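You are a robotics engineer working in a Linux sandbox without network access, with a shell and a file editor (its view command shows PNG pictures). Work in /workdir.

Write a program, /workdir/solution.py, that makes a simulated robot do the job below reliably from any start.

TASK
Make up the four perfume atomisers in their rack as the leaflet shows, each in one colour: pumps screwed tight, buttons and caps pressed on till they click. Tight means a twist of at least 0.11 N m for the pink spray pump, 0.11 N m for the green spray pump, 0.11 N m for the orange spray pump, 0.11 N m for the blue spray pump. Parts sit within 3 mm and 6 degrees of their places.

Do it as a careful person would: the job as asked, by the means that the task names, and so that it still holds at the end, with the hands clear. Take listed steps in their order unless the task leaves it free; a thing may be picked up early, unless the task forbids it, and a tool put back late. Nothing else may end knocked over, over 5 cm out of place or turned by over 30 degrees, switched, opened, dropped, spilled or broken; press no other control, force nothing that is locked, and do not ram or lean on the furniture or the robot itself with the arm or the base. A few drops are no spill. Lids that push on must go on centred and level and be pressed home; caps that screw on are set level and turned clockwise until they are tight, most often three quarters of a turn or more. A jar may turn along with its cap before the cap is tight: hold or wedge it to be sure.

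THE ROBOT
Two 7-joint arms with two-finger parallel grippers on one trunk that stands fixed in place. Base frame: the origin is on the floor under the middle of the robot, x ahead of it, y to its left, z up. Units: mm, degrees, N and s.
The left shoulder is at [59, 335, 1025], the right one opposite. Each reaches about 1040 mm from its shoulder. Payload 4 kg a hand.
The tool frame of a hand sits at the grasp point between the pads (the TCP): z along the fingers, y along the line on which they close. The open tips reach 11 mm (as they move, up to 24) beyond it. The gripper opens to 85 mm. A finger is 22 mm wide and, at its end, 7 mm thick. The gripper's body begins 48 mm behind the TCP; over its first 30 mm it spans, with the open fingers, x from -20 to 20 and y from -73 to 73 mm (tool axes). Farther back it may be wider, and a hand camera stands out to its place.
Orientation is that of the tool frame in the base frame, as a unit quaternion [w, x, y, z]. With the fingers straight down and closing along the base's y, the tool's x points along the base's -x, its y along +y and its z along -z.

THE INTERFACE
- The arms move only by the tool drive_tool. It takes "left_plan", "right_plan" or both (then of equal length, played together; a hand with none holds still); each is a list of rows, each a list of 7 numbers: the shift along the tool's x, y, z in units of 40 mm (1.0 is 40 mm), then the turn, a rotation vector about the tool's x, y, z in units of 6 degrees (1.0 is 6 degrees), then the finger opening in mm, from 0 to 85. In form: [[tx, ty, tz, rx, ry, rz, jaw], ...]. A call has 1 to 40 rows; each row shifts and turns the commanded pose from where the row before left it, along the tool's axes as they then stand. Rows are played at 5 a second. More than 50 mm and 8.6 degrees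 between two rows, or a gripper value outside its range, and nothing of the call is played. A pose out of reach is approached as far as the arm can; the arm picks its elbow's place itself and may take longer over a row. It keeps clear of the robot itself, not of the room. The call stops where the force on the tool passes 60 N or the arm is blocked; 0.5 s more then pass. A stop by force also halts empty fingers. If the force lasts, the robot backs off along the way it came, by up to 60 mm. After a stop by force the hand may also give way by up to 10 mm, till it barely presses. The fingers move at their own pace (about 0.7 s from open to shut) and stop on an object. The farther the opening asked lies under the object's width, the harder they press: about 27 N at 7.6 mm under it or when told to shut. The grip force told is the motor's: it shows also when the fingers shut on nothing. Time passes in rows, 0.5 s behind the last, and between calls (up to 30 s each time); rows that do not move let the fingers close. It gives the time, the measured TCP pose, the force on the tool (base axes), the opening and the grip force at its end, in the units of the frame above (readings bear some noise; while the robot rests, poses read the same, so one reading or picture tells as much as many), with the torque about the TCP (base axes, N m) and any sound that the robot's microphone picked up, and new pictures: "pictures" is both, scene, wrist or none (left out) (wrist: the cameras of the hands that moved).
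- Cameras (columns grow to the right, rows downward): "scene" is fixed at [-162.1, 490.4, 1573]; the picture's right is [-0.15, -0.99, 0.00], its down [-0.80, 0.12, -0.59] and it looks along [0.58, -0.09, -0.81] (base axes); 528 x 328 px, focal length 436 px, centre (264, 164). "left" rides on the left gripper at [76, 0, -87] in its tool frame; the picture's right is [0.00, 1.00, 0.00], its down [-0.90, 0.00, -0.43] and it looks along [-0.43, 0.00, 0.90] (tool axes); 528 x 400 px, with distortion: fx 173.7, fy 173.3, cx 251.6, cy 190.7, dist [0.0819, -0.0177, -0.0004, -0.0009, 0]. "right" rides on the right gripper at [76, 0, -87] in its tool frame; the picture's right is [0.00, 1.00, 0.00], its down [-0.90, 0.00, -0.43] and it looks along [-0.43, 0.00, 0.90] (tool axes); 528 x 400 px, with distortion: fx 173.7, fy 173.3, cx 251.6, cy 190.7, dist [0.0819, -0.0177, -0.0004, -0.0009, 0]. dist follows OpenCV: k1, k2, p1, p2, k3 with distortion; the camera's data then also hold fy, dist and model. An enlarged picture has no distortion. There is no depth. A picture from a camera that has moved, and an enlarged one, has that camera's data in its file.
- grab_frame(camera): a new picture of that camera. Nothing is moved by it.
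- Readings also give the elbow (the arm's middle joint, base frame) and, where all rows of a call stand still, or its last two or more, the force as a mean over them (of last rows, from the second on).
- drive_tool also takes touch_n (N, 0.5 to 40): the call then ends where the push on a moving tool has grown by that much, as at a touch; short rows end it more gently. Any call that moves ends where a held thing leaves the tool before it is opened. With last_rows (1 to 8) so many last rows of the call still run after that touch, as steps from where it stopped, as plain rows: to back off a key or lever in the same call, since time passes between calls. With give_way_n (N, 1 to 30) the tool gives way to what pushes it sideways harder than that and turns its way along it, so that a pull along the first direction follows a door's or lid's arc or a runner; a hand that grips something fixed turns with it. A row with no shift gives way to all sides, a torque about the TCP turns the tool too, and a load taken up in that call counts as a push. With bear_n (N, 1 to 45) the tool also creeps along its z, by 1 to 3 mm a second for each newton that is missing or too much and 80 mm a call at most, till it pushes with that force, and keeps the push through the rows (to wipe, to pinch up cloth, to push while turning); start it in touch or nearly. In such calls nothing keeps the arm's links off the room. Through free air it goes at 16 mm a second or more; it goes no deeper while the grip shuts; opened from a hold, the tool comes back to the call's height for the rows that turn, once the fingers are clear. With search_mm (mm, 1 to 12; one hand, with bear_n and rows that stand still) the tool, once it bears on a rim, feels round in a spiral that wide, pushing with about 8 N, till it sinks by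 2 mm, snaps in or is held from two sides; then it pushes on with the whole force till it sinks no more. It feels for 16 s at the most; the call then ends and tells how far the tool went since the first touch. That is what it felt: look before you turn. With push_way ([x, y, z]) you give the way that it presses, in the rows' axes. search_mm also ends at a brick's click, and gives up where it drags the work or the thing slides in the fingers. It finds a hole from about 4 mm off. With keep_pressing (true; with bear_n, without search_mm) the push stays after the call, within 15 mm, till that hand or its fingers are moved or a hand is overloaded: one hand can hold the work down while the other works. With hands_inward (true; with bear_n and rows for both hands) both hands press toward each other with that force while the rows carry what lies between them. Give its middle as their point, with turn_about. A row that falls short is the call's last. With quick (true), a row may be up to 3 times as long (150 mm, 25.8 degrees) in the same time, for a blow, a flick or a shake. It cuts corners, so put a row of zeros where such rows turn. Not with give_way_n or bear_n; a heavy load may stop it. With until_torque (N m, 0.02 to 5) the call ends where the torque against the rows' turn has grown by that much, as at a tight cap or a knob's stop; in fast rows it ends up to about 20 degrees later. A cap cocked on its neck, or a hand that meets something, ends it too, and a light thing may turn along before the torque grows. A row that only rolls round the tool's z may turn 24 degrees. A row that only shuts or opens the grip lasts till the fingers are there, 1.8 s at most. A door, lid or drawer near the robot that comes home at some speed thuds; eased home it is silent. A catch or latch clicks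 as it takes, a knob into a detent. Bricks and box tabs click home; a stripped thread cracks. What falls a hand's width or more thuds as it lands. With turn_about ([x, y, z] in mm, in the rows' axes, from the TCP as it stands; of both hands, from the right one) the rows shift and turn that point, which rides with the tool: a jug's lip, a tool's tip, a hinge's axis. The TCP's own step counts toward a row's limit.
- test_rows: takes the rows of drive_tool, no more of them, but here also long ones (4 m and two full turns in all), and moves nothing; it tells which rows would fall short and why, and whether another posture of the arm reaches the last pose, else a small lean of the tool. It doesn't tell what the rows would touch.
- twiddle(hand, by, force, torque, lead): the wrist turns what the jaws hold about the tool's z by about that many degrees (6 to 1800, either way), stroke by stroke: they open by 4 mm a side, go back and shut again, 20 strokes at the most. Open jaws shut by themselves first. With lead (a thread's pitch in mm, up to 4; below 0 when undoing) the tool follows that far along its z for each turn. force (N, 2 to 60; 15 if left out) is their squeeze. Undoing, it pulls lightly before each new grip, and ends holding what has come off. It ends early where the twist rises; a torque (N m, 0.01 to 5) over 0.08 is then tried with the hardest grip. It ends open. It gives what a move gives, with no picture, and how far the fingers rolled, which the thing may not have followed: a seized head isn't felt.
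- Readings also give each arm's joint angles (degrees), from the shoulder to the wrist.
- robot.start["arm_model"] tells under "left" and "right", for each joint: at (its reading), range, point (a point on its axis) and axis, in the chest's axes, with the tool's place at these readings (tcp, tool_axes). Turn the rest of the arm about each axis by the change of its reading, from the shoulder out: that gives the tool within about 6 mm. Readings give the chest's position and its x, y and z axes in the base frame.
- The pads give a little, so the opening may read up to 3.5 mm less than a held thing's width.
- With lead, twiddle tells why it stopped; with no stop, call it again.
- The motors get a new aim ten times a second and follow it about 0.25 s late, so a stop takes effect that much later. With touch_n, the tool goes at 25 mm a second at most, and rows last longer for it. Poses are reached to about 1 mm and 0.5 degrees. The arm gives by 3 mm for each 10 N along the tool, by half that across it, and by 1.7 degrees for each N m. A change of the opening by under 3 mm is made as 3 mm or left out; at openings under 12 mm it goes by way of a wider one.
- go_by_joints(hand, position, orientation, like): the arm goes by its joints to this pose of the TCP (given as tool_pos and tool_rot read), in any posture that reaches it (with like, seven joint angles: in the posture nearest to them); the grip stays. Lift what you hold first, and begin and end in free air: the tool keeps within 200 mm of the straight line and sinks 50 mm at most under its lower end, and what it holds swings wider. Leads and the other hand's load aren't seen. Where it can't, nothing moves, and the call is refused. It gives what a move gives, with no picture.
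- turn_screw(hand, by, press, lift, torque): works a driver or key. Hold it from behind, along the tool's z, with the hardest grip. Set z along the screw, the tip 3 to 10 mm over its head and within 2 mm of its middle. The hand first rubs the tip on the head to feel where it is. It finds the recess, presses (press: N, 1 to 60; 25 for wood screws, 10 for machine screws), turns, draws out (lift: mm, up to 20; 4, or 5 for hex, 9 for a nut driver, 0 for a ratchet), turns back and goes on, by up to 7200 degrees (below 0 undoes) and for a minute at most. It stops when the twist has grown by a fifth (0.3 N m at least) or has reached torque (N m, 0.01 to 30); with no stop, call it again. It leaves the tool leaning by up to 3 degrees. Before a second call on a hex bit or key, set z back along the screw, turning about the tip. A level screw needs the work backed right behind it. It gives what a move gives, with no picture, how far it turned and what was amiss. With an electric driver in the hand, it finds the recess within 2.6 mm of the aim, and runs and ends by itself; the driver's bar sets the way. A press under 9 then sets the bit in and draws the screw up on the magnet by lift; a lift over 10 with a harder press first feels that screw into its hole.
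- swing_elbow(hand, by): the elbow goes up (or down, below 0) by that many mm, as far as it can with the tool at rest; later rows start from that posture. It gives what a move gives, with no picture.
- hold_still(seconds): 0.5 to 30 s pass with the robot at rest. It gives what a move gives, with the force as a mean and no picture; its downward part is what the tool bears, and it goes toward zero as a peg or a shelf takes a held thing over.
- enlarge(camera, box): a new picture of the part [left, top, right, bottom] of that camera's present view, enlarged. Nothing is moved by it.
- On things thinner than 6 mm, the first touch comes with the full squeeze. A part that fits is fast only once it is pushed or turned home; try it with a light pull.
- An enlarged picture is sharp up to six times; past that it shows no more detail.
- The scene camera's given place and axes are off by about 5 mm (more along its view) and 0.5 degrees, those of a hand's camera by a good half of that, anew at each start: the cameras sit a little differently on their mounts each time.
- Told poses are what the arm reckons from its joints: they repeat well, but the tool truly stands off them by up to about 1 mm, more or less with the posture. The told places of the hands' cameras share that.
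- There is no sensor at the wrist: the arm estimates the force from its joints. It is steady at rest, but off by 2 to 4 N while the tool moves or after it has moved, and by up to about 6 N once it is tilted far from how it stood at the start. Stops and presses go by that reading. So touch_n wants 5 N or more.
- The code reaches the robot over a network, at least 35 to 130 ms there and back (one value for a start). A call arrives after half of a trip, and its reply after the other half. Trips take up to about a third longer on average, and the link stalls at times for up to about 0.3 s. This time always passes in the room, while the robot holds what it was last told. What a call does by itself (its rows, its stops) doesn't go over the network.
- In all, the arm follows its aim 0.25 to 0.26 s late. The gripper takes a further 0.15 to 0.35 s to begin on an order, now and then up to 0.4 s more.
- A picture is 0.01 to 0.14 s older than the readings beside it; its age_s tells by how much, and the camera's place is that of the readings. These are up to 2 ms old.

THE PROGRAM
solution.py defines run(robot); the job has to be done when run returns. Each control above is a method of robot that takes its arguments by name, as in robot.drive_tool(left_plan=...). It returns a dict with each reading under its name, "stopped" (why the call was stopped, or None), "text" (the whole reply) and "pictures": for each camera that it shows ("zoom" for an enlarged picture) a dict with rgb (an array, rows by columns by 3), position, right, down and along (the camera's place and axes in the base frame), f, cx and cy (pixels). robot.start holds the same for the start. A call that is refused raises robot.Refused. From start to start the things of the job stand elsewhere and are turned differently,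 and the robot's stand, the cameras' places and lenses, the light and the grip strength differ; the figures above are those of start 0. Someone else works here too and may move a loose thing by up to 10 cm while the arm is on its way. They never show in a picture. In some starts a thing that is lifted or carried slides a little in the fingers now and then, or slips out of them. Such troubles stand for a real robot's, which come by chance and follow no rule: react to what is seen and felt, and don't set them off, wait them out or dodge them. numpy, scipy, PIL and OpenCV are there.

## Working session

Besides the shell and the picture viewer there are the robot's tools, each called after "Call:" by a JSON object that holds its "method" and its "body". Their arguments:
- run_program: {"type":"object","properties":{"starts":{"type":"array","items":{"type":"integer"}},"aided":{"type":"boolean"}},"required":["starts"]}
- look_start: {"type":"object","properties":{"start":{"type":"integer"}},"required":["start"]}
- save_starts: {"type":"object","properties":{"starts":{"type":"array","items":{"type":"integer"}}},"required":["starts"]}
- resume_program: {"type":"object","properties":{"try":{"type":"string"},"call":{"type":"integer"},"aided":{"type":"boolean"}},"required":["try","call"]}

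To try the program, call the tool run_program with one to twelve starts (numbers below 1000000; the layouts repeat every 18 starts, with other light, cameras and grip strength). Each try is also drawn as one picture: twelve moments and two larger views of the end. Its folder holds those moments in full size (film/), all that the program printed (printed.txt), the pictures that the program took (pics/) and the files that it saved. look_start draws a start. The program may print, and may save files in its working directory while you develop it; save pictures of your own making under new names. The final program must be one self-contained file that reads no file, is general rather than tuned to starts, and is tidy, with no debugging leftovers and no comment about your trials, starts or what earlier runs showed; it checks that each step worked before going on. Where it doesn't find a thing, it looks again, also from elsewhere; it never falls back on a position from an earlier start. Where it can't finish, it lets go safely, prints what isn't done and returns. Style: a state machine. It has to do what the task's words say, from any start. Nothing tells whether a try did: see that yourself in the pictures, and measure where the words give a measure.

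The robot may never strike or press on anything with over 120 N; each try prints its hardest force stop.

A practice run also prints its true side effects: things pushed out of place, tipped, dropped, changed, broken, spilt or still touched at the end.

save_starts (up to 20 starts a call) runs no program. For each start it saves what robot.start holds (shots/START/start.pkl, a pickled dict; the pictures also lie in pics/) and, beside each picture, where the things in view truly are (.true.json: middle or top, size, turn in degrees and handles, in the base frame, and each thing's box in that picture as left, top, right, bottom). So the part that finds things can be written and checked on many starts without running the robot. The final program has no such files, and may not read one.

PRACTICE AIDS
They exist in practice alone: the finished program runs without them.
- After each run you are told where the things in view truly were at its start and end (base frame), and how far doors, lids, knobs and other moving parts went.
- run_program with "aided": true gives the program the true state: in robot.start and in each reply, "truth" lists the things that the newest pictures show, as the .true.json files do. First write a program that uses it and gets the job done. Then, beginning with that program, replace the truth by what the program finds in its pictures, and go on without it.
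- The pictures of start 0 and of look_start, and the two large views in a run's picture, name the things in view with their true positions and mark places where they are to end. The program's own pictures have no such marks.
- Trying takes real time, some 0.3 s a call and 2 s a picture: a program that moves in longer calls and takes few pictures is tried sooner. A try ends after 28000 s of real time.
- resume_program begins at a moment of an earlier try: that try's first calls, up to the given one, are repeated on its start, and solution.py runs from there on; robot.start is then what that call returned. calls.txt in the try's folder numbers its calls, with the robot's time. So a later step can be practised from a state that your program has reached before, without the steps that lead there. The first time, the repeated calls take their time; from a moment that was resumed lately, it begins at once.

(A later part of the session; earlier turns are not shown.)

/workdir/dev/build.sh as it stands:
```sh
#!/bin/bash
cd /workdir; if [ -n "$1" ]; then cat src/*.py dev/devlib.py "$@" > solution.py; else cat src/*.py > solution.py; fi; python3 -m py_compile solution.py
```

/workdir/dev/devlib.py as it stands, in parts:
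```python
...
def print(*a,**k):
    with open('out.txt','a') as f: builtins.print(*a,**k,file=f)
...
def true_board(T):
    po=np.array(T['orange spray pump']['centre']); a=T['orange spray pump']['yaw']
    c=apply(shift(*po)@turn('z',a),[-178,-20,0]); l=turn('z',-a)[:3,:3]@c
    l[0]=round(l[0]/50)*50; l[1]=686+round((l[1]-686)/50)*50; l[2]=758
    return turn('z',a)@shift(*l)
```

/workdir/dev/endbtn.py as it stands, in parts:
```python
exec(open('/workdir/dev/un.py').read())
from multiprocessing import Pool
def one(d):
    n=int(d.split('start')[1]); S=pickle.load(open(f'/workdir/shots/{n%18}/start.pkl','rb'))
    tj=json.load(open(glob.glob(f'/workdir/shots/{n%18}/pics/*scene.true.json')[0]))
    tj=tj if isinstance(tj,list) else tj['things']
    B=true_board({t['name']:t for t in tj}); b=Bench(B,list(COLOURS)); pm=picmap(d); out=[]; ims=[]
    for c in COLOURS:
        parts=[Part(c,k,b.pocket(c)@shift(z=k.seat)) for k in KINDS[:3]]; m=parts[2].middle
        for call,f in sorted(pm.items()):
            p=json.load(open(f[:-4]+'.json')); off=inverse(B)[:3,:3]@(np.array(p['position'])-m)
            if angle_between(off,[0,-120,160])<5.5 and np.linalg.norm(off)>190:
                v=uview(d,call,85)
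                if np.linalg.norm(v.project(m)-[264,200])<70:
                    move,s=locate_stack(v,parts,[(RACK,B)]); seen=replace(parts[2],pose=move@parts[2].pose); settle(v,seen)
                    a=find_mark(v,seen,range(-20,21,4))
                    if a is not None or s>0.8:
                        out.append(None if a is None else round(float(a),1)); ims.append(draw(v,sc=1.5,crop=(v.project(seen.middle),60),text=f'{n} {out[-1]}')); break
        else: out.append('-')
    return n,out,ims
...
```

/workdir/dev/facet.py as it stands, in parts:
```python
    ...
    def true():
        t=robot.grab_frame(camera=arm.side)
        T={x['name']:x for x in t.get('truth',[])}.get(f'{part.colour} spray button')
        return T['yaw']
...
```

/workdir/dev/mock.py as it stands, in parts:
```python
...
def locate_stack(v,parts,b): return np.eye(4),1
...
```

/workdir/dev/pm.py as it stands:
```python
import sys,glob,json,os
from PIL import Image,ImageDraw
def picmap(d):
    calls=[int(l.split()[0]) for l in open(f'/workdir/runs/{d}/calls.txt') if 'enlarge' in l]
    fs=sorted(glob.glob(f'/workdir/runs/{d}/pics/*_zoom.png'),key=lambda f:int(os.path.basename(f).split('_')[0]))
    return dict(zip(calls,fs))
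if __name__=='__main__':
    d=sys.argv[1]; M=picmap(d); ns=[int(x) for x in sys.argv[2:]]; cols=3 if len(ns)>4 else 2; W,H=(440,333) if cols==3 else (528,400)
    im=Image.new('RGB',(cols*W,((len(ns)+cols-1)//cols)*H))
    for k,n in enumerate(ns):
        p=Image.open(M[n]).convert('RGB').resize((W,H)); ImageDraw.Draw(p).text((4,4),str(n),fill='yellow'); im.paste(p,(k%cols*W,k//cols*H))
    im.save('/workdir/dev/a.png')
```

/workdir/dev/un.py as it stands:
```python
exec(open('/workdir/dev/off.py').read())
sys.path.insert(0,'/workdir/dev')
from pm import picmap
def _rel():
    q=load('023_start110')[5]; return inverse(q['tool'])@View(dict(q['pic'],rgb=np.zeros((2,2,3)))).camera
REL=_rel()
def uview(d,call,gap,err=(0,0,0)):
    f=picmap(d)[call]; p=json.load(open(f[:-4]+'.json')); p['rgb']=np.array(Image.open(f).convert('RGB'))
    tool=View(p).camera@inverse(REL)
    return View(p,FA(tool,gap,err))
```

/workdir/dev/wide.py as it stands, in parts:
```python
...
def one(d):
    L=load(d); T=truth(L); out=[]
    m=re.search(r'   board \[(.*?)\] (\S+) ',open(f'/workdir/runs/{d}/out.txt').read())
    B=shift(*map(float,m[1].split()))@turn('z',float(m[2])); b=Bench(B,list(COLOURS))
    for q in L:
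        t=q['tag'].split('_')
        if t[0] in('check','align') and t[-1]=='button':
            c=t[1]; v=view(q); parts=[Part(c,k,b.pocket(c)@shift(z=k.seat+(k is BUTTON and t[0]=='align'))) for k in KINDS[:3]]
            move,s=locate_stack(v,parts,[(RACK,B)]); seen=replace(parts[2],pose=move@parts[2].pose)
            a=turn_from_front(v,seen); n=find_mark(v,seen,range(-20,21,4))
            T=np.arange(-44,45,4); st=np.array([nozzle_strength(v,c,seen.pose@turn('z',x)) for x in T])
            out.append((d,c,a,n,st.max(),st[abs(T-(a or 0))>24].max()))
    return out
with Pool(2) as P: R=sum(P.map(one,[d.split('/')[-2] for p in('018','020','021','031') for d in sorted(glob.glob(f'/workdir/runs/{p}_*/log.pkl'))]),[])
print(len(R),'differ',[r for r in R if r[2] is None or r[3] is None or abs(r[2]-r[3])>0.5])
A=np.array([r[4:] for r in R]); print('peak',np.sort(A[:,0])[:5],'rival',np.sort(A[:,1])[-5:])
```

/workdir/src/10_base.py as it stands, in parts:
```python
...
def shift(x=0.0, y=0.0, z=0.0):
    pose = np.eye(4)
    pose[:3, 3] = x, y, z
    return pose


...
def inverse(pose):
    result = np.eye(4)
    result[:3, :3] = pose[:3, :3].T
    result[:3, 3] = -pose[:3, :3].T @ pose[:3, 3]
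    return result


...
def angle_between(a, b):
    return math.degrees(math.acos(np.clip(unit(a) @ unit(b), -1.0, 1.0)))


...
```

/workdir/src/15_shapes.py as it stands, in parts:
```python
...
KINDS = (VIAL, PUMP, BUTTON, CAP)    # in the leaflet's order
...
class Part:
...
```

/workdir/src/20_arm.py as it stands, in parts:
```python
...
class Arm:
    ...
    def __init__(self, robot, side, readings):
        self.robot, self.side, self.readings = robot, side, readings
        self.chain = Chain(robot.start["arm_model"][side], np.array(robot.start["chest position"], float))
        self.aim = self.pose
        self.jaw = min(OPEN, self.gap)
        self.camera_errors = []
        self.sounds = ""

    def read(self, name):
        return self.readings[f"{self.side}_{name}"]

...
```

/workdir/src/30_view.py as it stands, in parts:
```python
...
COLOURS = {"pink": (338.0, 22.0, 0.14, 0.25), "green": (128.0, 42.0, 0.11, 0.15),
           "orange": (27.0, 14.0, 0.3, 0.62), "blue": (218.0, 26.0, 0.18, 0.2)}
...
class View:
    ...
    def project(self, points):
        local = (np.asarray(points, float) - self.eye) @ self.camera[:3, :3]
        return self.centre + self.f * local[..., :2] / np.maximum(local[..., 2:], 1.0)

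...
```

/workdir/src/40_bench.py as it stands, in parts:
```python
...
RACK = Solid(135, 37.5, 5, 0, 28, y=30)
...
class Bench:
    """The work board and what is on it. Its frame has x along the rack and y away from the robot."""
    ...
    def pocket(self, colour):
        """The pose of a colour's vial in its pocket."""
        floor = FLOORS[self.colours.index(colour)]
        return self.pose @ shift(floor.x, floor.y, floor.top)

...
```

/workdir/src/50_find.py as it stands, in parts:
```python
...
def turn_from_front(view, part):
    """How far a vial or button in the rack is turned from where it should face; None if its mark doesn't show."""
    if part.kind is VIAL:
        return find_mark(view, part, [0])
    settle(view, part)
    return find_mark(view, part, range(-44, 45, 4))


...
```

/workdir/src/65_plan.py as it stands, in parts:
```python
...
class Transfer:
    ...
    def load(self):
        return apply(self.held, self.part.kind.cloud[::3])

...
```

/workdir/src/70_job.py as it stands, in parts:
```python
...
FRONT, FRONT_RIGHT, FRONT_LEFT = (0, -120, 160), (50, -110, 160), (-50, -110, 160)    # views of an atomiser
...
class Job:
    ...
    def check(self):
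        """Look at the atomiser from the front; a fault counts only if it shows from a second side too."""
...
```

```bash
cd /workdir; python3 - <<'E'
s=open('dev/wide.py').read()
s=s[:s.index("print(len(R)")]+'''print(len(R),'none',Counter(r[0] for r in R if r[2] is None and r[3] is None))
R=[r for r in R if not(r[2] is None and r[3] is None)]
print('differ',[r[:4] for r in R if r[2] is None or r[3] is None or abs(r[2]-r[3])>0.5])
A=np.array([r[4:] for r in R]); print(len(R),'peak',np.sort(A[:,0])[:5],'rival',np.sort(A[:,1])[-5:])
'''
open('dev/wide.py','w').write(s)
E
python3 dev/wide.py 2>&1 | tail -8 | cut -c1-700; grep -h "find_mark<fault_seen. None" runs/018_*/out.txt runs/021_*/out.txt | wc -l;  grep -c "fault_seen<check. it" runs/018_*/out.txt runs/021_*/out.txt | grep -v ":0"; grep -h "fault_seen<check\|^   board" runs/018_start33/out.txt | uniq -c
```

```text
150 none Counter({'018_start18': 2, '018_start29': 2, '018_start32': 2, '018_start33': 2, '018_start34': 2, '021_start36': 1})
differ []
139 peak [0.73 0.74 0.74 0.75 0.76] rival [0.33 0.38 0.39 0.45 0.67]
9
runs/018_start18/out.txt:2
runs/018_start27/out.txt:2
runs/018_start29/out.txt:2
runs/018_start32/out.txt:2
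runs/018_start33/out.txt:4
runs/018_start34/out.txt:2
runs/021_start36/out.txt:1
runs/021_start51/out.txt:2
      1    board [685.36   1.14 756.97] -89.76758076452464 ['pink', 'green', 'orange', 'blue']
      3     [fault_seen<check] None 
      2     [fault_seen<check] it doesn't face the front 
      7     [fault_seen<check] None 
      2     [fault_seen<check] it doesn't face the front 
      6     [fault_seen<check] None 
```

```bash
cd /workdir; bash dev/build.sh; awk 'length>120' solution.py; python3 -m pyflakes solution.py 2>&1 | head; python3 dev/mock.py 0 14 | grep -v "^BT" | cut -c1-200; diff <(cat /tmp/src028/*.py) solution.py | grep -c '^[<>]'; cp -r src /tmp/src032
```

```text
python3.13: No module named pyflakes
All four atomisers are made up.
0 t 1216 cpu 24 margin 10.9 ('seek pink button', 'left', array([-96.,  17., -60., 140.,  24.,  26.,   8.])) clear 2.7 ('screw blue pump', 'left') {'pic': 134, 'survey': 1, 'swing': 3, 'set_down': 2}
All four atomisers are made up.
14 t 1239 cpu 19 margin 16.7 ('face green button', 'left', array([ 23.,  36.,  16., 134.,  15., -20., -24.])) clear 2.2 ('screw pink pump', 'right') {'pic': 137, 'survey': 1, 'set_down': 1}
73
```

Call:
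{"method": "run_program", "body": {"starts": [124,125,126,127,128,129,130,131,132,133,134,135]}}

```text
start 124: the program ran to its end; ended at 1422 s after 758 calls; force stops 0; side effects: none; picture: runs/032_start124/film.png
truly, at the start (base frame, mm): pink perfume vial middle [551.0, 192.0, 788.0], turned 101.0 degrees; green perfume vial middle [805.0, 57.0, 788.0], turned -92.0 degrees; orange perfume vial middle [754.0, 186.0, 788.0], turned -166.0 degrees; blue perfume vial middle [589.0, 120.0, 788.0], turned -129.0 degrees; pink spray pump middle [706.0, -333.0, 798.0], turned -90.0 degrees; pink spray button middle [559.0, 77.0, 763.0], turned 151.0 degrees; pink atomiser cap middle [637.0, -215.0, 771.0], turned 29.0 degrees; green spray pump middle [706.0, -443.0, 798.0], turned -90.0 degrees; green spray button middle [770.0, 146.0, 763.0], turned 141.0 degrees; green atomiser cap middle [641.0, 12.0, 771.0], turned 156.0 degrees; orange spray pump middle [706.0, -278.0, 798.0], turned -90.0 degrees; orange spray button middle [624.0, -28.0, 763.0], turned 102.0 degrees; orange atomiser cap middle [550.0, -187.0, 771.0], turned 148.0 degrees; blue spray pump middle [706.0, -388.0, 798.0], turned -90.0 degrees; blue spray button middle [576.0, 242.0, 763.0], turned 177.0 degrees; blue atomiser cap middle [588.0, -142.0, 771.0], turned 13.0 degrees
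truly, at the end (base frame, mm): pink perfume vial middle [725.0, -4.0, 798.0], turned -91.0 degrees; green perfume vial middle [725.0, -69.0, 798.0], turned -91.0 degrees; orange perfume vial middle [724.0, -132.0, 798.0], turned -90.0 degrees; blue perfume vial middle [724.0, -196.0, 798.0], turned -90.0 degrees; pink spray pump middle [725.0, -4.0, 814.0], turned -65.0 degrees; pink spray button middle [725.0, -4.0, 849.0], turned -92.0 degrees; pink atomiser cap middle [725.0, -4.0, 847.0], turned 39.0 degrees; green spray pump middle [725.0, -69.0, 814.0], turned -55.0 degrees; green spray button middle [725.0, -69.0, 849.0], turned -90.0 degrees; green atomiser cap middle [725.0, -69.0, 847.0], turned 148.0 degrees; orange spray pump middle [724.0, -132.0, 814.0], turned -74.0 degrees; orange spray button middle [724.0, -132.0, 849.0], turned -89.0 degrees; orange atomiser cap middle [724.0, -132.0, 847.0], turned 150.0 degrees; blue spray pump middle [724.0, -196.0, 814.0], turned -79.0 degrees; blue spray button middle [724.0, -196.0, 849.0], turned -88.0 degrees; blue atomiser cap middle [724.0, -196.0, 847.0], turned 9.0 degrees
All four atomisers are made up.

start 125: the program ran to its end; ended at 1298 s after 732 calls; force stops 0; side effects: none; picture: runs/032_start125/film.png
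truly, at the start (base frame, mm): pink perfume vial middle [565.0, -292.0, 788.0], turned -62.0 degrees; green perfume vial middle [750.0, -285.0, 788.0], turned 15.0 degrees; orange perfume vial middle [485.0, -297.0, 788.0], turned -177.0 degrees; blue perfume vial middle [775.0, -36.0, 754.0], turned -41.0 degrees; pink spray pump middle [405.0, -593.0, 798.0], turned -135.0 degrees; pink spray button middle [719.0, -217.0, 763.0], turned 26.0 degrees; pink atomiser cap middle [383.0, -517.0, 771.0], turned -158.0 degrees; green spray pump middle [327.0, -671.0, 798.0], turned -135.0 degrees; green spray button middle [627.0, -507.0, 763.0], turned -7.0 degrees; green atomiser cap middle [527.0, -347.0, 771.0], turned 20.0 degrees; orange spray pump middle [444.0, -554.0, 798.0], turned -135.0 degrees; orange spray button middle [832.0, -245.0, 763.0], turned 33.0 degrees; orange atomiser cap middle [243.0, -577.0, 771.0], turned -160.0 degrees; blue spray pump middle [366.0, -632.0, 798.0], turned -135.0 degrees; blue spray button middle [662.0, -191.0, 763.0], turned 168.0 degrees; blue atomiser cap middle [388.0, -675.0, 771.0], turned -65.0 degrees
truly, at the end (base frame, mm): pink perfume vial middle [651.0, -374.0, 798.0], turned -136.0 degrees; green perfume vial middle [605.0, -420.0, 798.0], turned -135.0 degrees; orange perfume vial middle [559.0, -465.0, 798.0], turned -136.0 degrees; blue perfume vial middle [514.0, -509.0, 798.0], turned -136.0 degrees; pink spray pump middle [651.0, -374.0, 814.0], turned -96.0 degrees; pink spray button middle [651.0, -374.0, 849.0], turned -134.0 degrees; pink atomiser cap middle [651.0, -374.0, 847.0], turned -133.0 degrees; green spray pump middle [605.0, -420.0, 814.0], turned -100.0 degrees; green spray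 button middle [605.0, -420.0, 849.0], turned -135.0 degrees; green atomiser cap middle [605.0, -420.0, 847.0], turned 12.0 degrees; orange spray pump middle [559.0, -465.0, 814.0], turned -120.0 degrees; orange spray button middle [559.0, -465.0, 849.0], turned -132.0 degrees; orange atomiser cap middle [559.0, -465.0, 847.0], turned -24.0 degrees; blue spray pump middle [514.0, -509.0, 814.0], turned -112.0 degrees; blue spray button middle [514.0, -509.0, 849.0], turned -134.0 degrees; blue atomiser cap middle [514.0, -509.0, 847.0], turned -42.0 degrees
All four atomisers are made up.

start 126: the program ran to its end; ended at 1396 s after 751 calls; force stops 0; side effects: none; picture: runs/032_start126/film.png
truly, at the start (base frame, mm): pink perfume vial middle [362.0, 533.0, 788.0], turned 48.0 degrees; green perfume vial middle [151.0, 631.0, 788.0], turned 53.0 degrees; orange perfume vial middle [499.0, 302.0, 788.0], turned -168.0 degrees; blue perfume vial middle [396.0, 701.0, 788.0], turned 51.0 degrees; pink spray pump middle [664.0, 334.0, 798.0], turned -45.0 degrees; pink spray button middle [190.0, 601.0, 763.0], turned 147.0 degrees; pink atomiser cap middle [670.0, 408.0, 771.0], turned 91.0 degrees; green spray pump middle [742.0, 257.0, 798.0], turned -45.0 degrees; green spray button middle [476.0, 453.0, 763.0], turned -22.0 degrees; green atomiser cap middle [418.0, 402.0, 771.0], turned -92.0 degrees; orange spray pump middle [625.0, 373.0, 798.0], turned -45.0 degrees; orange spray button middle [336.0, 793.0, 763.0], turned 70.0 degrees; orange atomiser cap middle [489.0, 371.0, 771.0], turned -130.0 degrees; blue spray pump middle [703.0, 295.0, 798.0], turned -45.0 degrees; blue spray button middle [337.0, 678.0, 763.0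], turned 0.0 degrees; blue atomiser cap middle [843.0, 255.0, 753.0], turned -23.0 degrees
truly, at the end (base frame, mm): pink perfume vial middle [444.0, 580.0, 798.0], turned -46.0 degrees; green perfume vial middle [490.0, 535.0, 798.0], turned -46.0 degrees; orange perfume vial middle [535.0, 490.0, 798.0], turned -45.0 degrees; blue perfume vial middle [580.0, 444.0, 798.0], turned -45.0 degrees; pink spray button middle [444.0, 580.0, 849.0], turned -44.0 degrees; pink atomiser cap middle [444.0, 580.0, 847.0], turned 95.0 degrees; green spray button middle [490.0, 535.0, 849.0], turned -45.0 degrees; green atomiser cap middle [490.0, 535.0, 847.0], turned -82.0 degrees; orange spray pump middle [535.0, 490.0, 814.0], turned -25.0 degrees; orange spray button middle [535.0, 490.0, 849.0], turned -45.0 degrees; orange atomiser cap middle [535.0, 490.0, 847.0], turned -112.0 degrees; blue spray pump middle [580.0, 444.0, 814.0], turned -32.0 degrees; blue spray button middle [580.0, 444.0, 849.0], turned -45.0 degrees; blue atomiser cap middle [580.0, 444.0, 847.0], turned 38.0 degrees; atomiser rack middle [506.0, 507.0, 772.0], turned -45.0 degrees; atomiser work board middle [485.0, 485.0, 771.0], turned -45.0 degrees
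All four atomisers are made up.

start 127: the program ran to its end; ended at 1286 s after 745 calls; force stops 0; side effects: none; picture: runs/032_start127/film.png
truly, at the start (base frame, mm): pink perfume vial middle [565.0, 176.0, 788.0], turned 121.0 degrees; green perfume vial middle [636.0, 12.0, 788.0], turned 62.0 degrees; orange perfume vial middle [551.0, -60.0, 788.0], turned 47.0 degrees; blue perfume vial middle [670.0, 191.0, 788.0], turned 89.0 degrees; pink spray pump middle [706.0, -333.0, 798.0], turned -90.0 degrees; pink atomiser cap middle [560.0, -214.0, 771.0], turned -130.0 degrees; green spray pump middle [706.0, -443.0, 798.0], turned -90.0 degrees; green spray button middle [623.0, 236.0, 763.0], turned 175.0 degrees; green atomiser cap middle [755.0, -305.0, 771.0], turned 46.0 degrees; orange spray pump middle [706.0, -278.0, 798.0], turned -90.0 degrees; orange spray button middle [558.0, 240.0, 763.0], turned 33.0 degrees; orange atomiser cap middle [658.0, -414.0, 771.0], turned -179.0 degrees; blue spray pump middle [706.0, -388.0, 798.0], turned -90.0 degrees; blue spray button middle [551.0, -111.0, 763.0], turned -72.0 degrees; blue atomiser cap middle [606.0, -348.0, 771.0], turned 21.0 degrees; atomiser rack middle [716.0, -100.0, 772.0], turned -90.0 degrees
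truly, at the end (base frame, mm): pink perfume vial middle [726.0, -3.0, 798.0], turned -90.0 degrees; green perfume vial middle [725.0, -67.0, 798.0], turned -91.0 degrees; orange perfume vial middle [724.0, -131.0, 798.0], turned -91.0 degrees; blue perfume vial middle [724.0, -196.0, 798.0], turned -90.0 degrees; pink spray pump middle [726.0, -3.0, 814.0], turned -65.0 degrees; pink atomiser cap middle [726.0, -3.0, 847.0], turned -119.0 degrees; green spray pump middle [725.0, -67.0, 814.0], turned -54.0 degrees; green spray button middle [725.0, -67.0, 849.0], turned -88.0 degrees; green atomiser cap middle [725.0, -67.0, 847.0], turned 67.0 degrees; orange spray pump middle [724.0, -131.0, 814.0], turned -73.0 degrees; orange spray button middle [724.0, -131.0, 849.0], turned -90.0 degrees; orange atomiser cap middle [724.0, -131.0, 847.0], turned -148.0 degrees; blue spray pump middle [724.0, -196.0, 814.0], turned -78.0 degrees; blue spray button middle [724.0, -196.0, 849.0], turned -91.0 degrees; blue atomiser cap middle [724.0, -196.0, 847.0], turned 33.0 degrees; purple pyjama shorts middle [840.0, 486.0, 773.0], its own corners (two of the hem, then the upper outer ends) [[794.0, 496.0, 741.0], [803.0, 367.0, 741.0], [907.0, 368.0, 746.0], [933.0, 516.0, 742.0]], the middle of its top edge [860.0, 410.0, 741.0], 18% lying open
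All four atomisers are made up.

start 128: the program ran to its end; ended at 1326 s after 741 calls; force stops 0; side effects: none; picture: runs/032_start128/film.png
truly, at the start (base frame, mm): pink perfume vial middle [681.0, 224.0, 788.0], turned 176.0 degrees; green perfume vial middle [627.0, 84.0, 788.0], turned -96.0 degrees; orange perfume vial middle [576.0, 209.0, 788.0], turned 141.0 degrees; blue perfume vial middle [758.0, 164.0, 788.0], turned 170.0 degrees; pink spray pump middle [706.0, -283.0, 798.0], turned -90.0 degrees; pink spray button middle [550.0, 2.0, 763.0], turned -145.0 degrees; pink atomiser cap middle [548.0, -210.0, 771.0], turned 46.0 degrees; green spray pump middle [706.0, -393.0, 798.0], turned -90.0 degrees; green spray button middle [747.0, 218.0, 763.0], turned -179.0 degrees; green atomiser cap middle [609.0, -300.0, 771.0], turned -47.0 degrees; orange spray pump middle [706.0, -228.0, 798.0], turned -90.0 degrees; orange spray button middle [586.0, 122.0, 763.0], turned -112.0 degrees; orange atomiser cap middle [538.0, -306.0, 771.0], turned -17.0 degrees; blue spray pump middle [706.0, -338.0, 798.0], turned -90.0 degrees; blue spray button middle [617.0, -44.0, 763.0], turned -106.0 degrees; blue atomiser cap middle [798.0, -293.0, 771.0], turned 168.0 degrees
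truly, at the end (base frame, mm): pink perfume vial middle [725.0, 47.0, 798.0], turned -91.0 degrees; green perfume vial middle [725.0, -17.0, 798.0], turned -90.0 degrees; orange perfume vial middle [724.0, -81.0, 798.0], turned -91.0 degrees; blue perfume vial middle [724.0, -145.0, 798.0], turned -90.0 degrees; pink spray pump middle [725.0, 47.0, 814.0], turned -61.0 degrees; pink spray button middle [725.0, 47.0, 849.0], turned -89.0 degrees; pink atomiser cap middle [725.0, 47.0, 847.0], turned 61.0 degrees; green spray pump middle [725.0, -17.0, 814.0], turned -54.0 degrees; green spray button middle [725.0, -17.0, 849.0], turned -89.0 degrees; green atomiser cap middle [725.0, -17.0, 847.0], turned -21.0 degrees; orange spray pump middle [724.0, -81.0, 814.0], turned -86.0 degrees; orange spray button middle [724.0, -81.0, 849.0], turned -90.0 degrees; orange atomiser cap middle [724.0, -81.0, 847.0], turned 4.0 degrees; blue spray pump middle [724.0, -145.0, 814.0], turned -74.0 degrees; blue spray button middle [724.0, -145.0, 849.0], turned -89.0 degrees; blue atomiser cap middle [724.0, -145.0, 847.0], turned -175.0 degrees
All four atomisers are made up.

start 129: the program ran to its end; ended at 1431 s after 816 calls; force stops 0; side effects: none; picture: runs/032_start129/film.png
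truly, at the start (base frame, mm): pink perfume vial middle [337.0, 820.0, 788.0], turned 107.0 degrees; green perfume vial middle [272.0, 935.0, 754.0], turned 44.0 degrees; orange perfume vial middle [382.0, 571.0, 788.0], turned 67.0 degrees; blue perfume vial middle [225.0, 611.0, 788.0], turned -102.0 degrees; pink spray pump middle [664.0, 405.0, 798.0], turned -45.0 degrees; pink spray button middle [166.0, 749.0, 763.0], turned -133.0 degrees; pink atomiser cap middle [719.0, 196.0, 753.0], turned 115.0 degrees; green spray pump middle [742.0, 327.0, 798.0], turned -45.0 degrees; green spray button middle [344.0, 649.0, 763.0], turned -36.0 degrees; green atomiser cap middle [451.0, 492.0, 771.0], turned 179.0 degrees; orange spray pump middle [625.0, 444.0, 798.0], turned -45.0 degrees; orange spray button middle [378.0, 621.0, 763.0], turned 127.0 degrees; orange atomiser cap middle [622.0, 580.0, 771.0], turned 91.0 degrees; blue spray pump middle [703.0, 366.0, 798.0], turned -45.0 degrees; blue spray button middle [351.0, 718.0, 763.0], turned 117.0 degrees; blue atomiser cap middle [774.0, 381.0, 771.0], turned -9.0 degrees
truly, at the end (base frame, mm): pink perfume vial middle [446.0, 650.0, 798.0], turned -46.0 degrees; green perfume vial middle [491.0, 605.0, 798.0], turned -46.0 degrees; orange perfume vial middle [536.0, 559.0, 798.0], turned -46.0 degrees; blue perfume vial middle [580.0, 514.0, 798.0], turned -47.0 degrees; pink spray button middle [446.0, 650.0, 849.0], turned -45.0 degrees; pink atomiser cap middle [446.0, 650.0, 847.0], turned -166.0 degrees; green spray button middle [491.0, 605.0, 849.0], turned -45.0 degrees; green atomiser cap middle [491.0, 605.0, 847.0], turned -163.0 degrees; orange spray pump middle [536.0, 559.0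, 814.0], turned -35.0 degrees; orange spray button middle [536.0, 559.0, 849.0], turned -46.0 degrees; orange atomiser cap middle [536.0, 559.0, 847.0], turned 102.0 degrees; blue spray pump middle [580.0, 514.0, 814.0], turned -26.0 degrees; blue spray button middle [580.0, 514.0, 849.0], turned -46.0 degrees; blue atomiser cap middle [580.0, 514.0, 847.0], turned -5.0 degrees; atomiser rack middle [507.0, 576.0, 772.0], turned -46.0 degrees; atomiser work board middle [485.0, 556.0, 771.0], turned -45.0 degrees
pink button, INSERT: the left arm was stopped: stopped in row 10 (left hand): the held thing left the tool; the commanded pose is now the measured one
All four atomisers are made up.

start 130: the program ran to its end; ended at 1324 s after 730 calls; force stops 0; side effects: none; picture: runs/032_start130/film.png
truly, at the start (base frame, mm): pink perfume vial middle [783.0, 23.0, 788.0], turned 16.0 degrees; green perfume vial middle [621.0, 379.0, 788.0], turned 114.0 degrees; orange perfume vial middle [796.0, 296.0, 788.0], turned 158.0 degrees; blue perfume vial middle [582.0, 280.0, 788.0], turned -4.0 degrees; pink spray pump middle [706.0, -183.0, 798.0], turned -90.0 degrees; pink spray button middle [550.0, 143.0, 763.0], turned 103.0 degrees; pink atomiser cap middle [595.0, 21.0, 771.0], turned 117.0 degrees; green spray pump middle [706.0, -293.0, 798.0], turned -90.0 degrees; green spray button middle [615.0, 64.0, 763.0], turned -2.0 degrees; green atomiser cap middle [781.0, -261.0, 771.0], turned -64.0 degrees; orange spray pump middle [706.0, -128.0, 798.0], turned -90.0 degrees; orange spray button middle [594.0, 428.0, 745.0], turned -118.0 degrees; orange atomiser cap middle [540.0, -237.0, 771.0], turned -177.0 degrees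; blue spray pump middle [706.0, -238.0, 798.0], turned -90.0 degrees; blue spray button middle [643.0, -9.0, 763.0], turned -137.0 degrees; blue atomiser cap middle [552.0, -62.0, 771.0], turned 71.0 degrees
truly, at the end (base frame, mm): pink perfume vial middle [725.0, 146.0, 798.0], turned -92.0 degrees; green perfume vial middle [724.0, 83.0, 798.0], turned -92.0 degrees; orange perfume vial middle [724.0, 18.0, 798.0], turned -90.0 degrees; blue perfume vial middle [724.0, -45.0, 798.0], turned -91.0 degrees; pink spray pump middle [725.0, 146.0, 814.0], turned -71.0 degrees; pink spray button middle [725.0, 146.0, 849.0], turned -90.0 degrees; pink atomiser cap middle [725.0, 146.0, 847.0], turned 131.0 degrees; green spray pump middle [724.0, 83.0, 814.0], turned -60.0 degrees; green spray button middle [724.0, 83.0, 849.0], turned -88.0 degrees; green atomiser cap middle [724.0, 83.0, 847.0], turned -33.0 degrees; orange spray pump middle [724.0, 18.0, 814.0], turned -77.0 degrees; orange spray button middle [724.0, 18.0, 849.0], turned -89.0 degrees; orange atomiser cap middle [724.0, 18.0, 847.0], turned -163.0 degrees; blue spray pump middle [724.0, -45.0, 814.0], turned -82.0 degrees; blue spray button middle [724.0, -45.0, 849.0], turned -90.0 degrees; blue atomiser cap middle [724.0, -45.0, 847.0], turned 64.0 degrees
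All four atomisers are made up.

start 131: the program ran to its end; ended at 1255 s after 742 calls; force stops 0; side effects: none; picture: runs/032_start131/film.png
truly, at the start (base frame, mm): pink perfume vial middle [774.0, 197.0, 788.0], turned 34.0 degrees; green perfume vial middle [575.0, 80.0, 788.0], turned -119.0 degrees; orange perfume vial middle [731.0, 333.0, 788.0], turned 163.0 degrees; blue perfume vial middle [556.0, 193.0, 788.0], turned -61.0 degrees; pink spray pump middle [706.0, -233.0, 798.0], turned -90.0 degrees; pink spray button middle [603.0, 258.0, 763.0], turned 138.0 degrees; pink atomiser cap middle [799.0, -122.0, 771.0], turned 108.0 degrees; green spray pump middle [706.0, -343.0, 798.0], turned -90.0 degrees; green spray button middle [784.0, 310.0, 763.0], turned 119.0 degrees; green atomiser cap middle [626.0, -141.0, 771.0], turned 29.0 degrees; orange spray pump middle [706.0, -178.0, 798.0], turned -90.0 degrees; orange spray button middle [642.0, 191.0, 763.0], turned 109.0 degrees; orange atomiser cap middle [571.0, -65.0, 771.0], turned -12.0 degrees; blue spray pump middle [706.0, -288.0, 798.0], turned -90.0 degrees; blue spray button middle [716.0, 256.0, 763.0], turned 134.0 degrees; blue atomiser cap middle [631.0, -346.0, 771.0], turned -56.0 degrees
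truly, at the end (base frame, mm): pink perfume vial middle [724.0, 95.0, 798.0], turned -90.0 degrees; green perfume vial middle [724.0, 31.0, 798.0], turned -90.0 degrees; orange perfume vial middle [724.0, -33.0, 798.0], turned -90.0 degrees; blue perfume vial middle [724.0, -96.0, 798.0], turned -90.0 degrees; pink spray pump middle [724.0, 95.0, 814.0], turned -73.0 degrees; pink spray button middle [724.0, 95.0, 849.0], turned -90.0 degrees; pink atomiser cap middle [724.0, 95.0, 847.0], turned 126.0 degrees; green spray pump middle [724.0, 31.0, 814.0], turned -62.0 degrees; green spray button middle [724.0, 31.0, 849.0], turned -92.0 degrees; green atomiser cap middle [724.0, 31.0, 847.0], turned 42.0 degrees; orange spray pump middle [724.0, -33.0, 814.0], turned -81.0 degrees; orange spray button middle [724.0, -33.0, 849.0], turned -88.0 degrees; orange atomiser cap middle [724.0, -33.0, 847.0], turned -17.0 degrees; blue spray pump middle [724.0, -96.0, 814.0], turned -71.0 degrees; blue spray button middle [724.0, -96.0, 849.0], turned -93.0 degrees; blue atomiser cap middle [724.0, -96.0, 847.0], turned -37.0 degrees
All four atomisers are made up.

start 132: the program ran to its end; ended at 1306 s after 722 calls; force stops 0; side effects: none; picture: runs/032_start132/film.png
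truly, at the start (base frame, mm): pink perfume vial middle [511.0, -273.0, 788.0], turned -67.0 degrees; green perfume vial middle [637.0, -324.0, 788.0], turned -179.0 degrees; orange perfume vial middle [574.0, -565.0, 788.0], turned -53.0 degrees; blue perfume vial middle [653.0, -158.0, 788.0], turned 98.0 degrees; pink spray pump middle [370.0, -628.0, 798.0], turned -135.0 degrees; pink spray button middle [374.0, -416.0, 763.0], turned -100.0 degrees; pink atomiser cap middle [418.0, -473.0, 771.0], turned -32.0 degrees; green spray pump middle [292.0, -706.0, 798.0], turned -135.0 degrees; green spray button middle [786.0, -286.0, 763.0], turned 2.0 degrees; green atomiser cap middle [190.0, -618.0, 771.0], turned 65.0 degrees; orange spray pump middle [409.0, -590.0, 798.0], turned -135.0 degrees; orange spray button middle [815.0, -309.0, 763.0], turned 120.0 degrees; orange atomiser cap middle [318.0, -752.0, 771.0], turned 28.0 degrees; blue spray pump middle [331.0, -667.0, 798.0], turned -135.0 degrees; blue spray button middle [607.0, -270.0, 763.0], turned 98.0 degrees; blue atomiser cap middle [475.0, -645.0, 771.0], turned -169.0 degrees
truly, at the end (base frame, mm): pink perfume vial middle [616.0, -409.0, 798.0], turned -135.0 degrees; green perfume vial middle [571.0, -454.0, 798.0], turned -136.0 degrees; orange perfume vial middle [525.0, -500.0, 798.0], turned -136.0 degrees; blue perfume vial middle [479.0, -544.0, 798.0], turned -137.0 degrees; pink spray pump middle [616.0, -409.0, 814.0], turned -99.0 degrees; pink spray button middle [616.0, -409.0, 849.0], turned -130.0 degrees; pink atomiser cap middle [616.0, -409.0, 847.0], turned -26.0 degrees; green spray pump middle [571.0, -454.0, 814.0], turned -87.0 degrees; green spray button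 middle [571.0, -454.0, 849.0], turned -140.0 degrees; green atomiser cap middle [571.0, -454.0, 847.0], turned 35.0 degrees; orange spray pump middle [525.0, -500.0, 814.0], turned -126.0 degrees; orange spray button middle [525.0, -500.0, 849.0], turned -135.0 degrees; orange atomiser cap middle [525.0, -500.0, 847.0], turned 68.0 degrees; blue spray pump middle [479.0, -544.0, 814.0], turned -118.0 degrees; blue spray button middle [479.0, -544.0, 849.0], turned -138.0 degrees; blue atomiser cap middle [479.0, -544.0, 847.0], turned -166.0 degrees
green button, PICK: it is no longer where it was
All four atomisers are made up.

start 133: the program ran to its end; ended at 1380 s after 750 calls; force stops 0; side effects: none; picture: runs/032_start133/film.png
truly, at the start (base frame, mm): pink perfume vial middle [804.0, 139.0, 788.0], turned -21.0 degrees; green perfume vial middle [610.0, 281.0, 788.0], turned -26.0 degrees; orange perfume vial middle [790.0, 202.0, 788.0], turned -55.0 degrees; blue perfume vial middle [704.0, 334.0, 788.0], turned -133.0 degrees; pink spray pump middle [706.0, -133.0, 798.0], turned -90.0 degrees; pink spray button middle [627.0, 332.0, 763.0], turned 144.0 degrees; pink atomiser cap middle [607.0, -106.0, 771.0], turned -22.0 degrees; green spray pump middle [706.0, -243.0, 798.0], turned -90.0 degrees; green spray button middle [568.0, 464.0, 763.0], turned -21.0 degrees; green atomiser cap middle [787.0, -228.0, 771.0], turned -115.0 degrees; orange spray pump middle [706.0, -78.0, 798.0], turned -90.0 degrees; orange spray button middle [780.0, 382.0, 763.0], turned -155.0 degrees; orange atomiser cap middle [623.0, 16.0, 771.0], turned -77.0 degrees; blue spray pump middle [706.0, -188.0, 798.0], turned -90.0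 degrees; blue spray button middle [743.0, 270.0, 763.0], turned 163.0 degrees; blue atomiser cap middle [545.0, -95.0, 771.0], turned 81.0 degrees
truly, at the end (base frame, mm): pink perfume vial middle [725.0, 195.0, 798.0], turned -90.0 degrees; green perfume vial middle [725.0, 131.0, 798.0], turned -91.0 degrees; orange perfume vial middle [724.0, 67.0, 798.0], turned -90.0 degrees; blue perfume vial middle [723.0, 3.0, 798.0], turned -90.0 degrees; pink spray pump middle [725.0, 195.0, 814.0], turned -70.0 degrees; pink spray button middle [725.0, 195.0, 849.0], turned -88.0 degrees; pink atomiser cap middle [725.0, 195.0, 847.0], turned 13.0 degrees; green spray pump middle [725.0, 131.0, 814.0], turned -71.0 degrees; green spray button middle [725.0, 131.0, 849.0], turned -86.0 degrees; green atomiser cap middle [725.0, 131.0, 847.0], turned -96.0 degrees; orange spray pump middle [724.0, 67.0, 814.0], turned -76.0 degrees; orange spray button middle [724.0, 67.0, 849.0], turned -91.0 degrees; orange atomiser cap middle [724.0, 67.0, 847.0], turned -67.0 degrees; blue spray pump middle [723.0, 3.0, 814.0], turned -79.0 degrees; blue spray button middle [723.0, 3.0, 849.0], turned -88.0 degrees; blue atomiser cap middle [723.0, 3.0, 847.0], turned 100.0 degrees
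orange vial, INSERT: it has slid in the fingers
All four atomisers are made up.

start 134: the program ran to its end; ended at 1437 s after 819 calls; force stops 0; side effects: none; picture: runs/032_start134/film.png
truly, at the start (base frame, mm): pink perfume vial middle [685.0, 265.0, 788.0], turned -145.0 degrees; green perfume vial middle [589.0, 245.0, 788.0], turned 62.0 degrees; orange perfume vial middle [795.0, 94.0, 788.0], turned 71.0 degrees; blue perfume vial middle [749.0, 277.0, 788.0], turned 8.0 degrees; pink spray pump middle [706.0, -283.0, 798.0], turned -90.0 degrees; pink spray button middle [675.0, 172.0, 763.0], turned 37.0 degrees; pink atomiser cap middle [562.0, -178.0, 771.0], turned 120.0 degrees; green spray pump middle [706.0, -393.0, 798.0], turned -90.0 degrees; green spray button middle [542.0, -100.0, 763.0], turned -6.0 degrees; green atomiser cap middle [759.0, -471.0, 753.0], turned -144.0 degrees; orange spray pump middle [706.0, -228.0, 798.0], turned -90.0 degrees; orange spray button middle [686.0, 359.0, 746.0], turned 98.0 degrees; orange atomiser cap middle [644.0, -175.0, 771.0], turned -83.0 degrees; blue spray pump middle [706.0, -338.0, 798.0], turned -90.0 degrees; blue spray button middle [804.0, 314.0, 763.0], turned 173.0 degrees; blue atomiser cap middle [638.0, -90.0, 771.0], turned 2.0 degrees
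truly, at the end (base frame, mm): pink perfume vial middle [726.0, 45.0, 798.0], turned -90.0 degrees; green perfume vial middle [725.0, -19.0, 798.0], turned -90.0 degrees; orange perfume vial middle [725.0, -83.0, 798.0], turned -91.0 degrees; blue perfume vial middle [724.0, -147.0, 798.0], turned -90.0 degrees; pink spray pump middle [726.0, 45.0, 814.0], turned -61.0 degrees; pink spray button middle [726.0, 45.0, 849.0], turned -89.0 degrees; pink atomiser cap middle [726.0, 45.0, 847.0], turned 135.0 degrees; green spray pump middle [725.0, -19.0, 814.0], turned -65.0 degrees; green spray button middle [725.0, -19.0, 849.0], turned -90.0 degrees; green atomiser cap middle [725.0, -19.0, 847.0], turned 144.0 degrees; orange spray pump middle [725.0, -83.0, 814.0], turned -85.0 degrees; orange atomiser cap middle [725.0, -83.0, 847.0], turned -78.0 degrees; blue spray pump middle [724.0, -147.0, 814.0], turned -74.0 degrees; blue atomiser cap middle [724.0, -147.0, 847.0], turned 10.0 degrees; purple pyjama shorts middle [840.0, 536.0, 773.0], its own corners (two of the hem, then the upper outer ends) [[794.0, 546.0, 741.0], [803.0, 417.0, 741.0], [907.0, 417.0, 746.0], [933.0, 566.0, 742.0]], the middle of its top edge [860.0, 460.0, 741.0], 18% lying open
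All four atomisers are made up.

start 135: the program ran to its end; ended at 1231 s after 705 calls; force stops 0; side effects: none; picture: runs/032_start135/film.png
truly, at the start (base frame, mm): pink perfume vial middle [408.0, 429.0, 788.0], turned -27.0 degrees; green perfume vial middle [359.0, 539.0, 788.0], turned -155.0 degrees; orange perfume vial middle [353.0, 719.0, 788.0], turned 26.0 degrees; blue perfume vial middle [297.0, 632.0, 788.0], turned -152.0 degrees; pink spray pump middle [699.0, 299.0, 798.0], turned -45.0 degrees; pink spray button middle [395.0, 570.0, 763.0], turned -132.0 degrees; pink atomiser cap middle [752.0, 366.0, 771.0], turned -2.0 degrees; green spray pump middle [777.0, 221.0, 798.0], turned -45.0 degrees; green spray button middle [414.0, 478.0, 763.0], turned -145.0 degrees; green atomiser cap middle [821.0, 252.0, 771.0], turned -163.0 degrees; orange spray pump middle [661.0, 338.0, 798.0], turned -45.0 degrees; orange spray button middle [327.0, 782.0, 746.0], turned 48.0 degrees; orange atomiser cap middle [767.0, 298.0, 771.0], turned -155.0 degrees; blue spray pump middle [738.0, 260.0, 798.0], turned -45.0 degrees; blue spray button middle [397.0, 651.0, 763.0], turned -51.0 degrees; blue atomiser cap middle [485.0, 331.0, 771.0], turned 103.0 degrees
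truly, at the end (base frame, mm): pink perfume vial middle [481.0, 545.0, 798.0], turned -45.0 degrees; green perfume vial middle [526.0, 499.0, 798.0], turned -45.0 degrees; orange perfume vial middle [571.0, 453.0, 798.0], turned -45.0 degrees; blue perfume vial middle [616.0, 408.0, 798.0], turned -45.0 degrees; pink spray pump middle [481.0, 545.0, 814.0], turned -18.0 degrees; pink spray button middle [481.0, 545.0, 849.0], turned -45.0 degrees; pink atomiser cap middle [481.0, 545.0, 847.0], turned 26.0 degrees; green spray button middle [526.0, 499.0, 849.0], turned -43.0 degrees; green atomiser cap middle [526.0, 499.0, 847.0], turned -173.0 degrees; orange spray pump middle [571.0, 453.0, 814.0], turned -31.0 degrees; orange spray button middle [571.0, 453.0, 849.0], turned -45.0 degrees; orange atomiser cap middle [571.0, 453.0, 847.0], turned 173.0 degrees; blue spray pump middle [616.0, 408.0, 814.0], turned -37.0 degrees; blue spray button middle [616.0, 408.0, 849.0], turned -43.0 degrees; blue atomiser cap middle [616.0, 408.0, 847.0], turned 111.0 degrees; atomiser rack middle [542.0, 470.0, 772.0], turned -45.0 degrees
All four atomisers are made up.
```

```bash
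cd /workdir; cat > dev/endbtn2.py <<'E'
exec(open('/workdir/dev/un.py').read())
from multiprocessing import Pool
def one(d):
    n=int(d.split('start')[1])
    tj=json.load(open(glob.glob(f'/workdir/shots/{n%18}/pics/*scene.true.json')[0]))
    tj=tj if isinstance(tj,list) else tj['things']
    B=true_board({t['name']:t for t in tj}); b=Bench(B,list(COLOURS)); pm=picmap(d); out=[]
    for c in COLOURS:
        parts=[Part(c,k,b.pocket(c)@shift(z=k.seat)) for k in KINDS[:3]]; m=parts[2].middle; row=[]
        for call,f in sorted(pm.items()):
            p=json.load(open(f[:-4]+'.json')); off=inverse(B)[:3,:3]@(np.array(p['position'])-m)
            if min(angle_between(off,o) for o in (FRONT,FRONT_LEFT,FRONT_RIGHT))<4 and np.linalg.norm(off)>185:
                v=uview(d,call,85)
                if np.linalg.norm(v.project(m)-[264,200])<25:
                    move,s=locate_stack(v,parts,[(RACK,B)]); seen=replace(parts[2],pose=move@parts[2].pose)
                    a=turn_from_front(v,seen)
                    if a is not None: row.append(f'{call}:{a:.1f}')
        out.append(' '.join(row))
    return n,out
with Pool(2) as P: R=P.map(one,[os.path.basename(d) for d in sorted(glob.glob('/workdir/runs/'+sys.argv[1]+'_*'))])
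for n,o in R: print(n,' | '.join(o))
E
python3 dev/endbtn2.py 032
```

```text
124 510:1.2 521:-3.4 | 574:-2.1 587:-0.5 |  | 648:6.3 661:2.7
125  |  |  | 
126 501:-0.7 512:-0.0 | 540:-0.2 | 564:2.0 575:-0.8 | 
127 527:-1.9 538:-1.0 | 564:-2.2 577:1.0 | 607:0.3 618:-0.1 | 648:0.1
128 531:-0.8 544:-2.5 | 566:-5.6 577:0.9 | 605:-2.5 | 629:-1.9 640:3.5
129  |  |  | 676:1.3 687:1.1
130 512:-0.9 523:0.3 | 551:-0.1 562:2.2 | 590:0.2 601:0.4 | 629:0.3
131 487:0.3 498:-0.7 | 553:-1.5 | 575:-1.0 586:1.0 | 632:0.8 643:-2.1
132  |  |  | 610:-0.1
133 533:-1.8 544:1.6 |  | 605:-1.1 616:-1.5 | 638:-9.7 649:2.7
134 526:0.2 537:-0.7 | 565:0.8 576:0.4 | 621:-1.0 632:0.4 | 679:0.7 690:-1.4
135 475:-0.8 486:-0.1 |  | 571:-0.8 | 
```

```bash
cd /workdir; sed -i 's/<4 and np.linalg.norm(off)>185/<7 and np.linalg.norm(off)>185/; s/\[264,200\])<25/[264,200])<45/' dev/endbtn2.py; python3 dev/endbtn2.py 032; python3 - <<'E'
import re
L=open('/workdir/runs/032_start132/calls.txt').read().splitlines()
print(' '.join(l.split()[0]+l.split()[3][0] for l in L[470:620] if 'enlarge' in l))
E
```

```text
124 510:1.2 521:-3.4 | 574:-2.1 587:-0.5 | 611:0.9 622:-0.3 | 648:6.3 661:2.7
125  |  |  | 
126 501:-0.7 512:-0.0 | 540:-0.2 | 564:2.0 575:-0.8 | 
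127 527:-1.9 538:-1.0 | 564:-2.2 577:1.0 | 607:0.3 618:-0.1 | 648:0.1
128 531:-0.8 544:-2.5 | 566:-5.6 577:0.9 | 605:-2.5 | 629:-1.9 640:3.5
129 569:-1.6 |  | 641:-0.7 652:-1.8 | 676:1.3 687:1.1
130 512:-0.9 523:0.3 | 551:-0.1 562:2.2 | 590:0.2 601:0.4 | 629:0.3
131 487:0.3 498:-0.7 | 553:-1.5 | 575:-1.0 586:1.0 | 632:0.8 643:-2.1
132 489:1.7 500:5.6 |  |  | 610:-0.1
133 533:-1.8 544:1.6 | 570:0.4 581:4.0 | 605:-1.1 616:-1.5 | 638:-9.7 649:2.7
134 526:0.2 537:-0.7 | 565:0.8 576:0.4 | 621:-1.0 632:0.4 | 679:0.7 690:-1.4
135 475:-0.8 486:-0.1 |  | 571:-0.8 | 597:-0.1 608:1.2
472e 474e 480e 481e 489e 500e 502e 503e 505e 507e 509e 511e 518e 519e 521e 523e 525e 527e 529e 530e 532e 534e 540e 541e 549e 560e 562e 563e 565e 567e 573e 574e 586e 588e 589e 591e 593e 595e 601e 602e 610e
```

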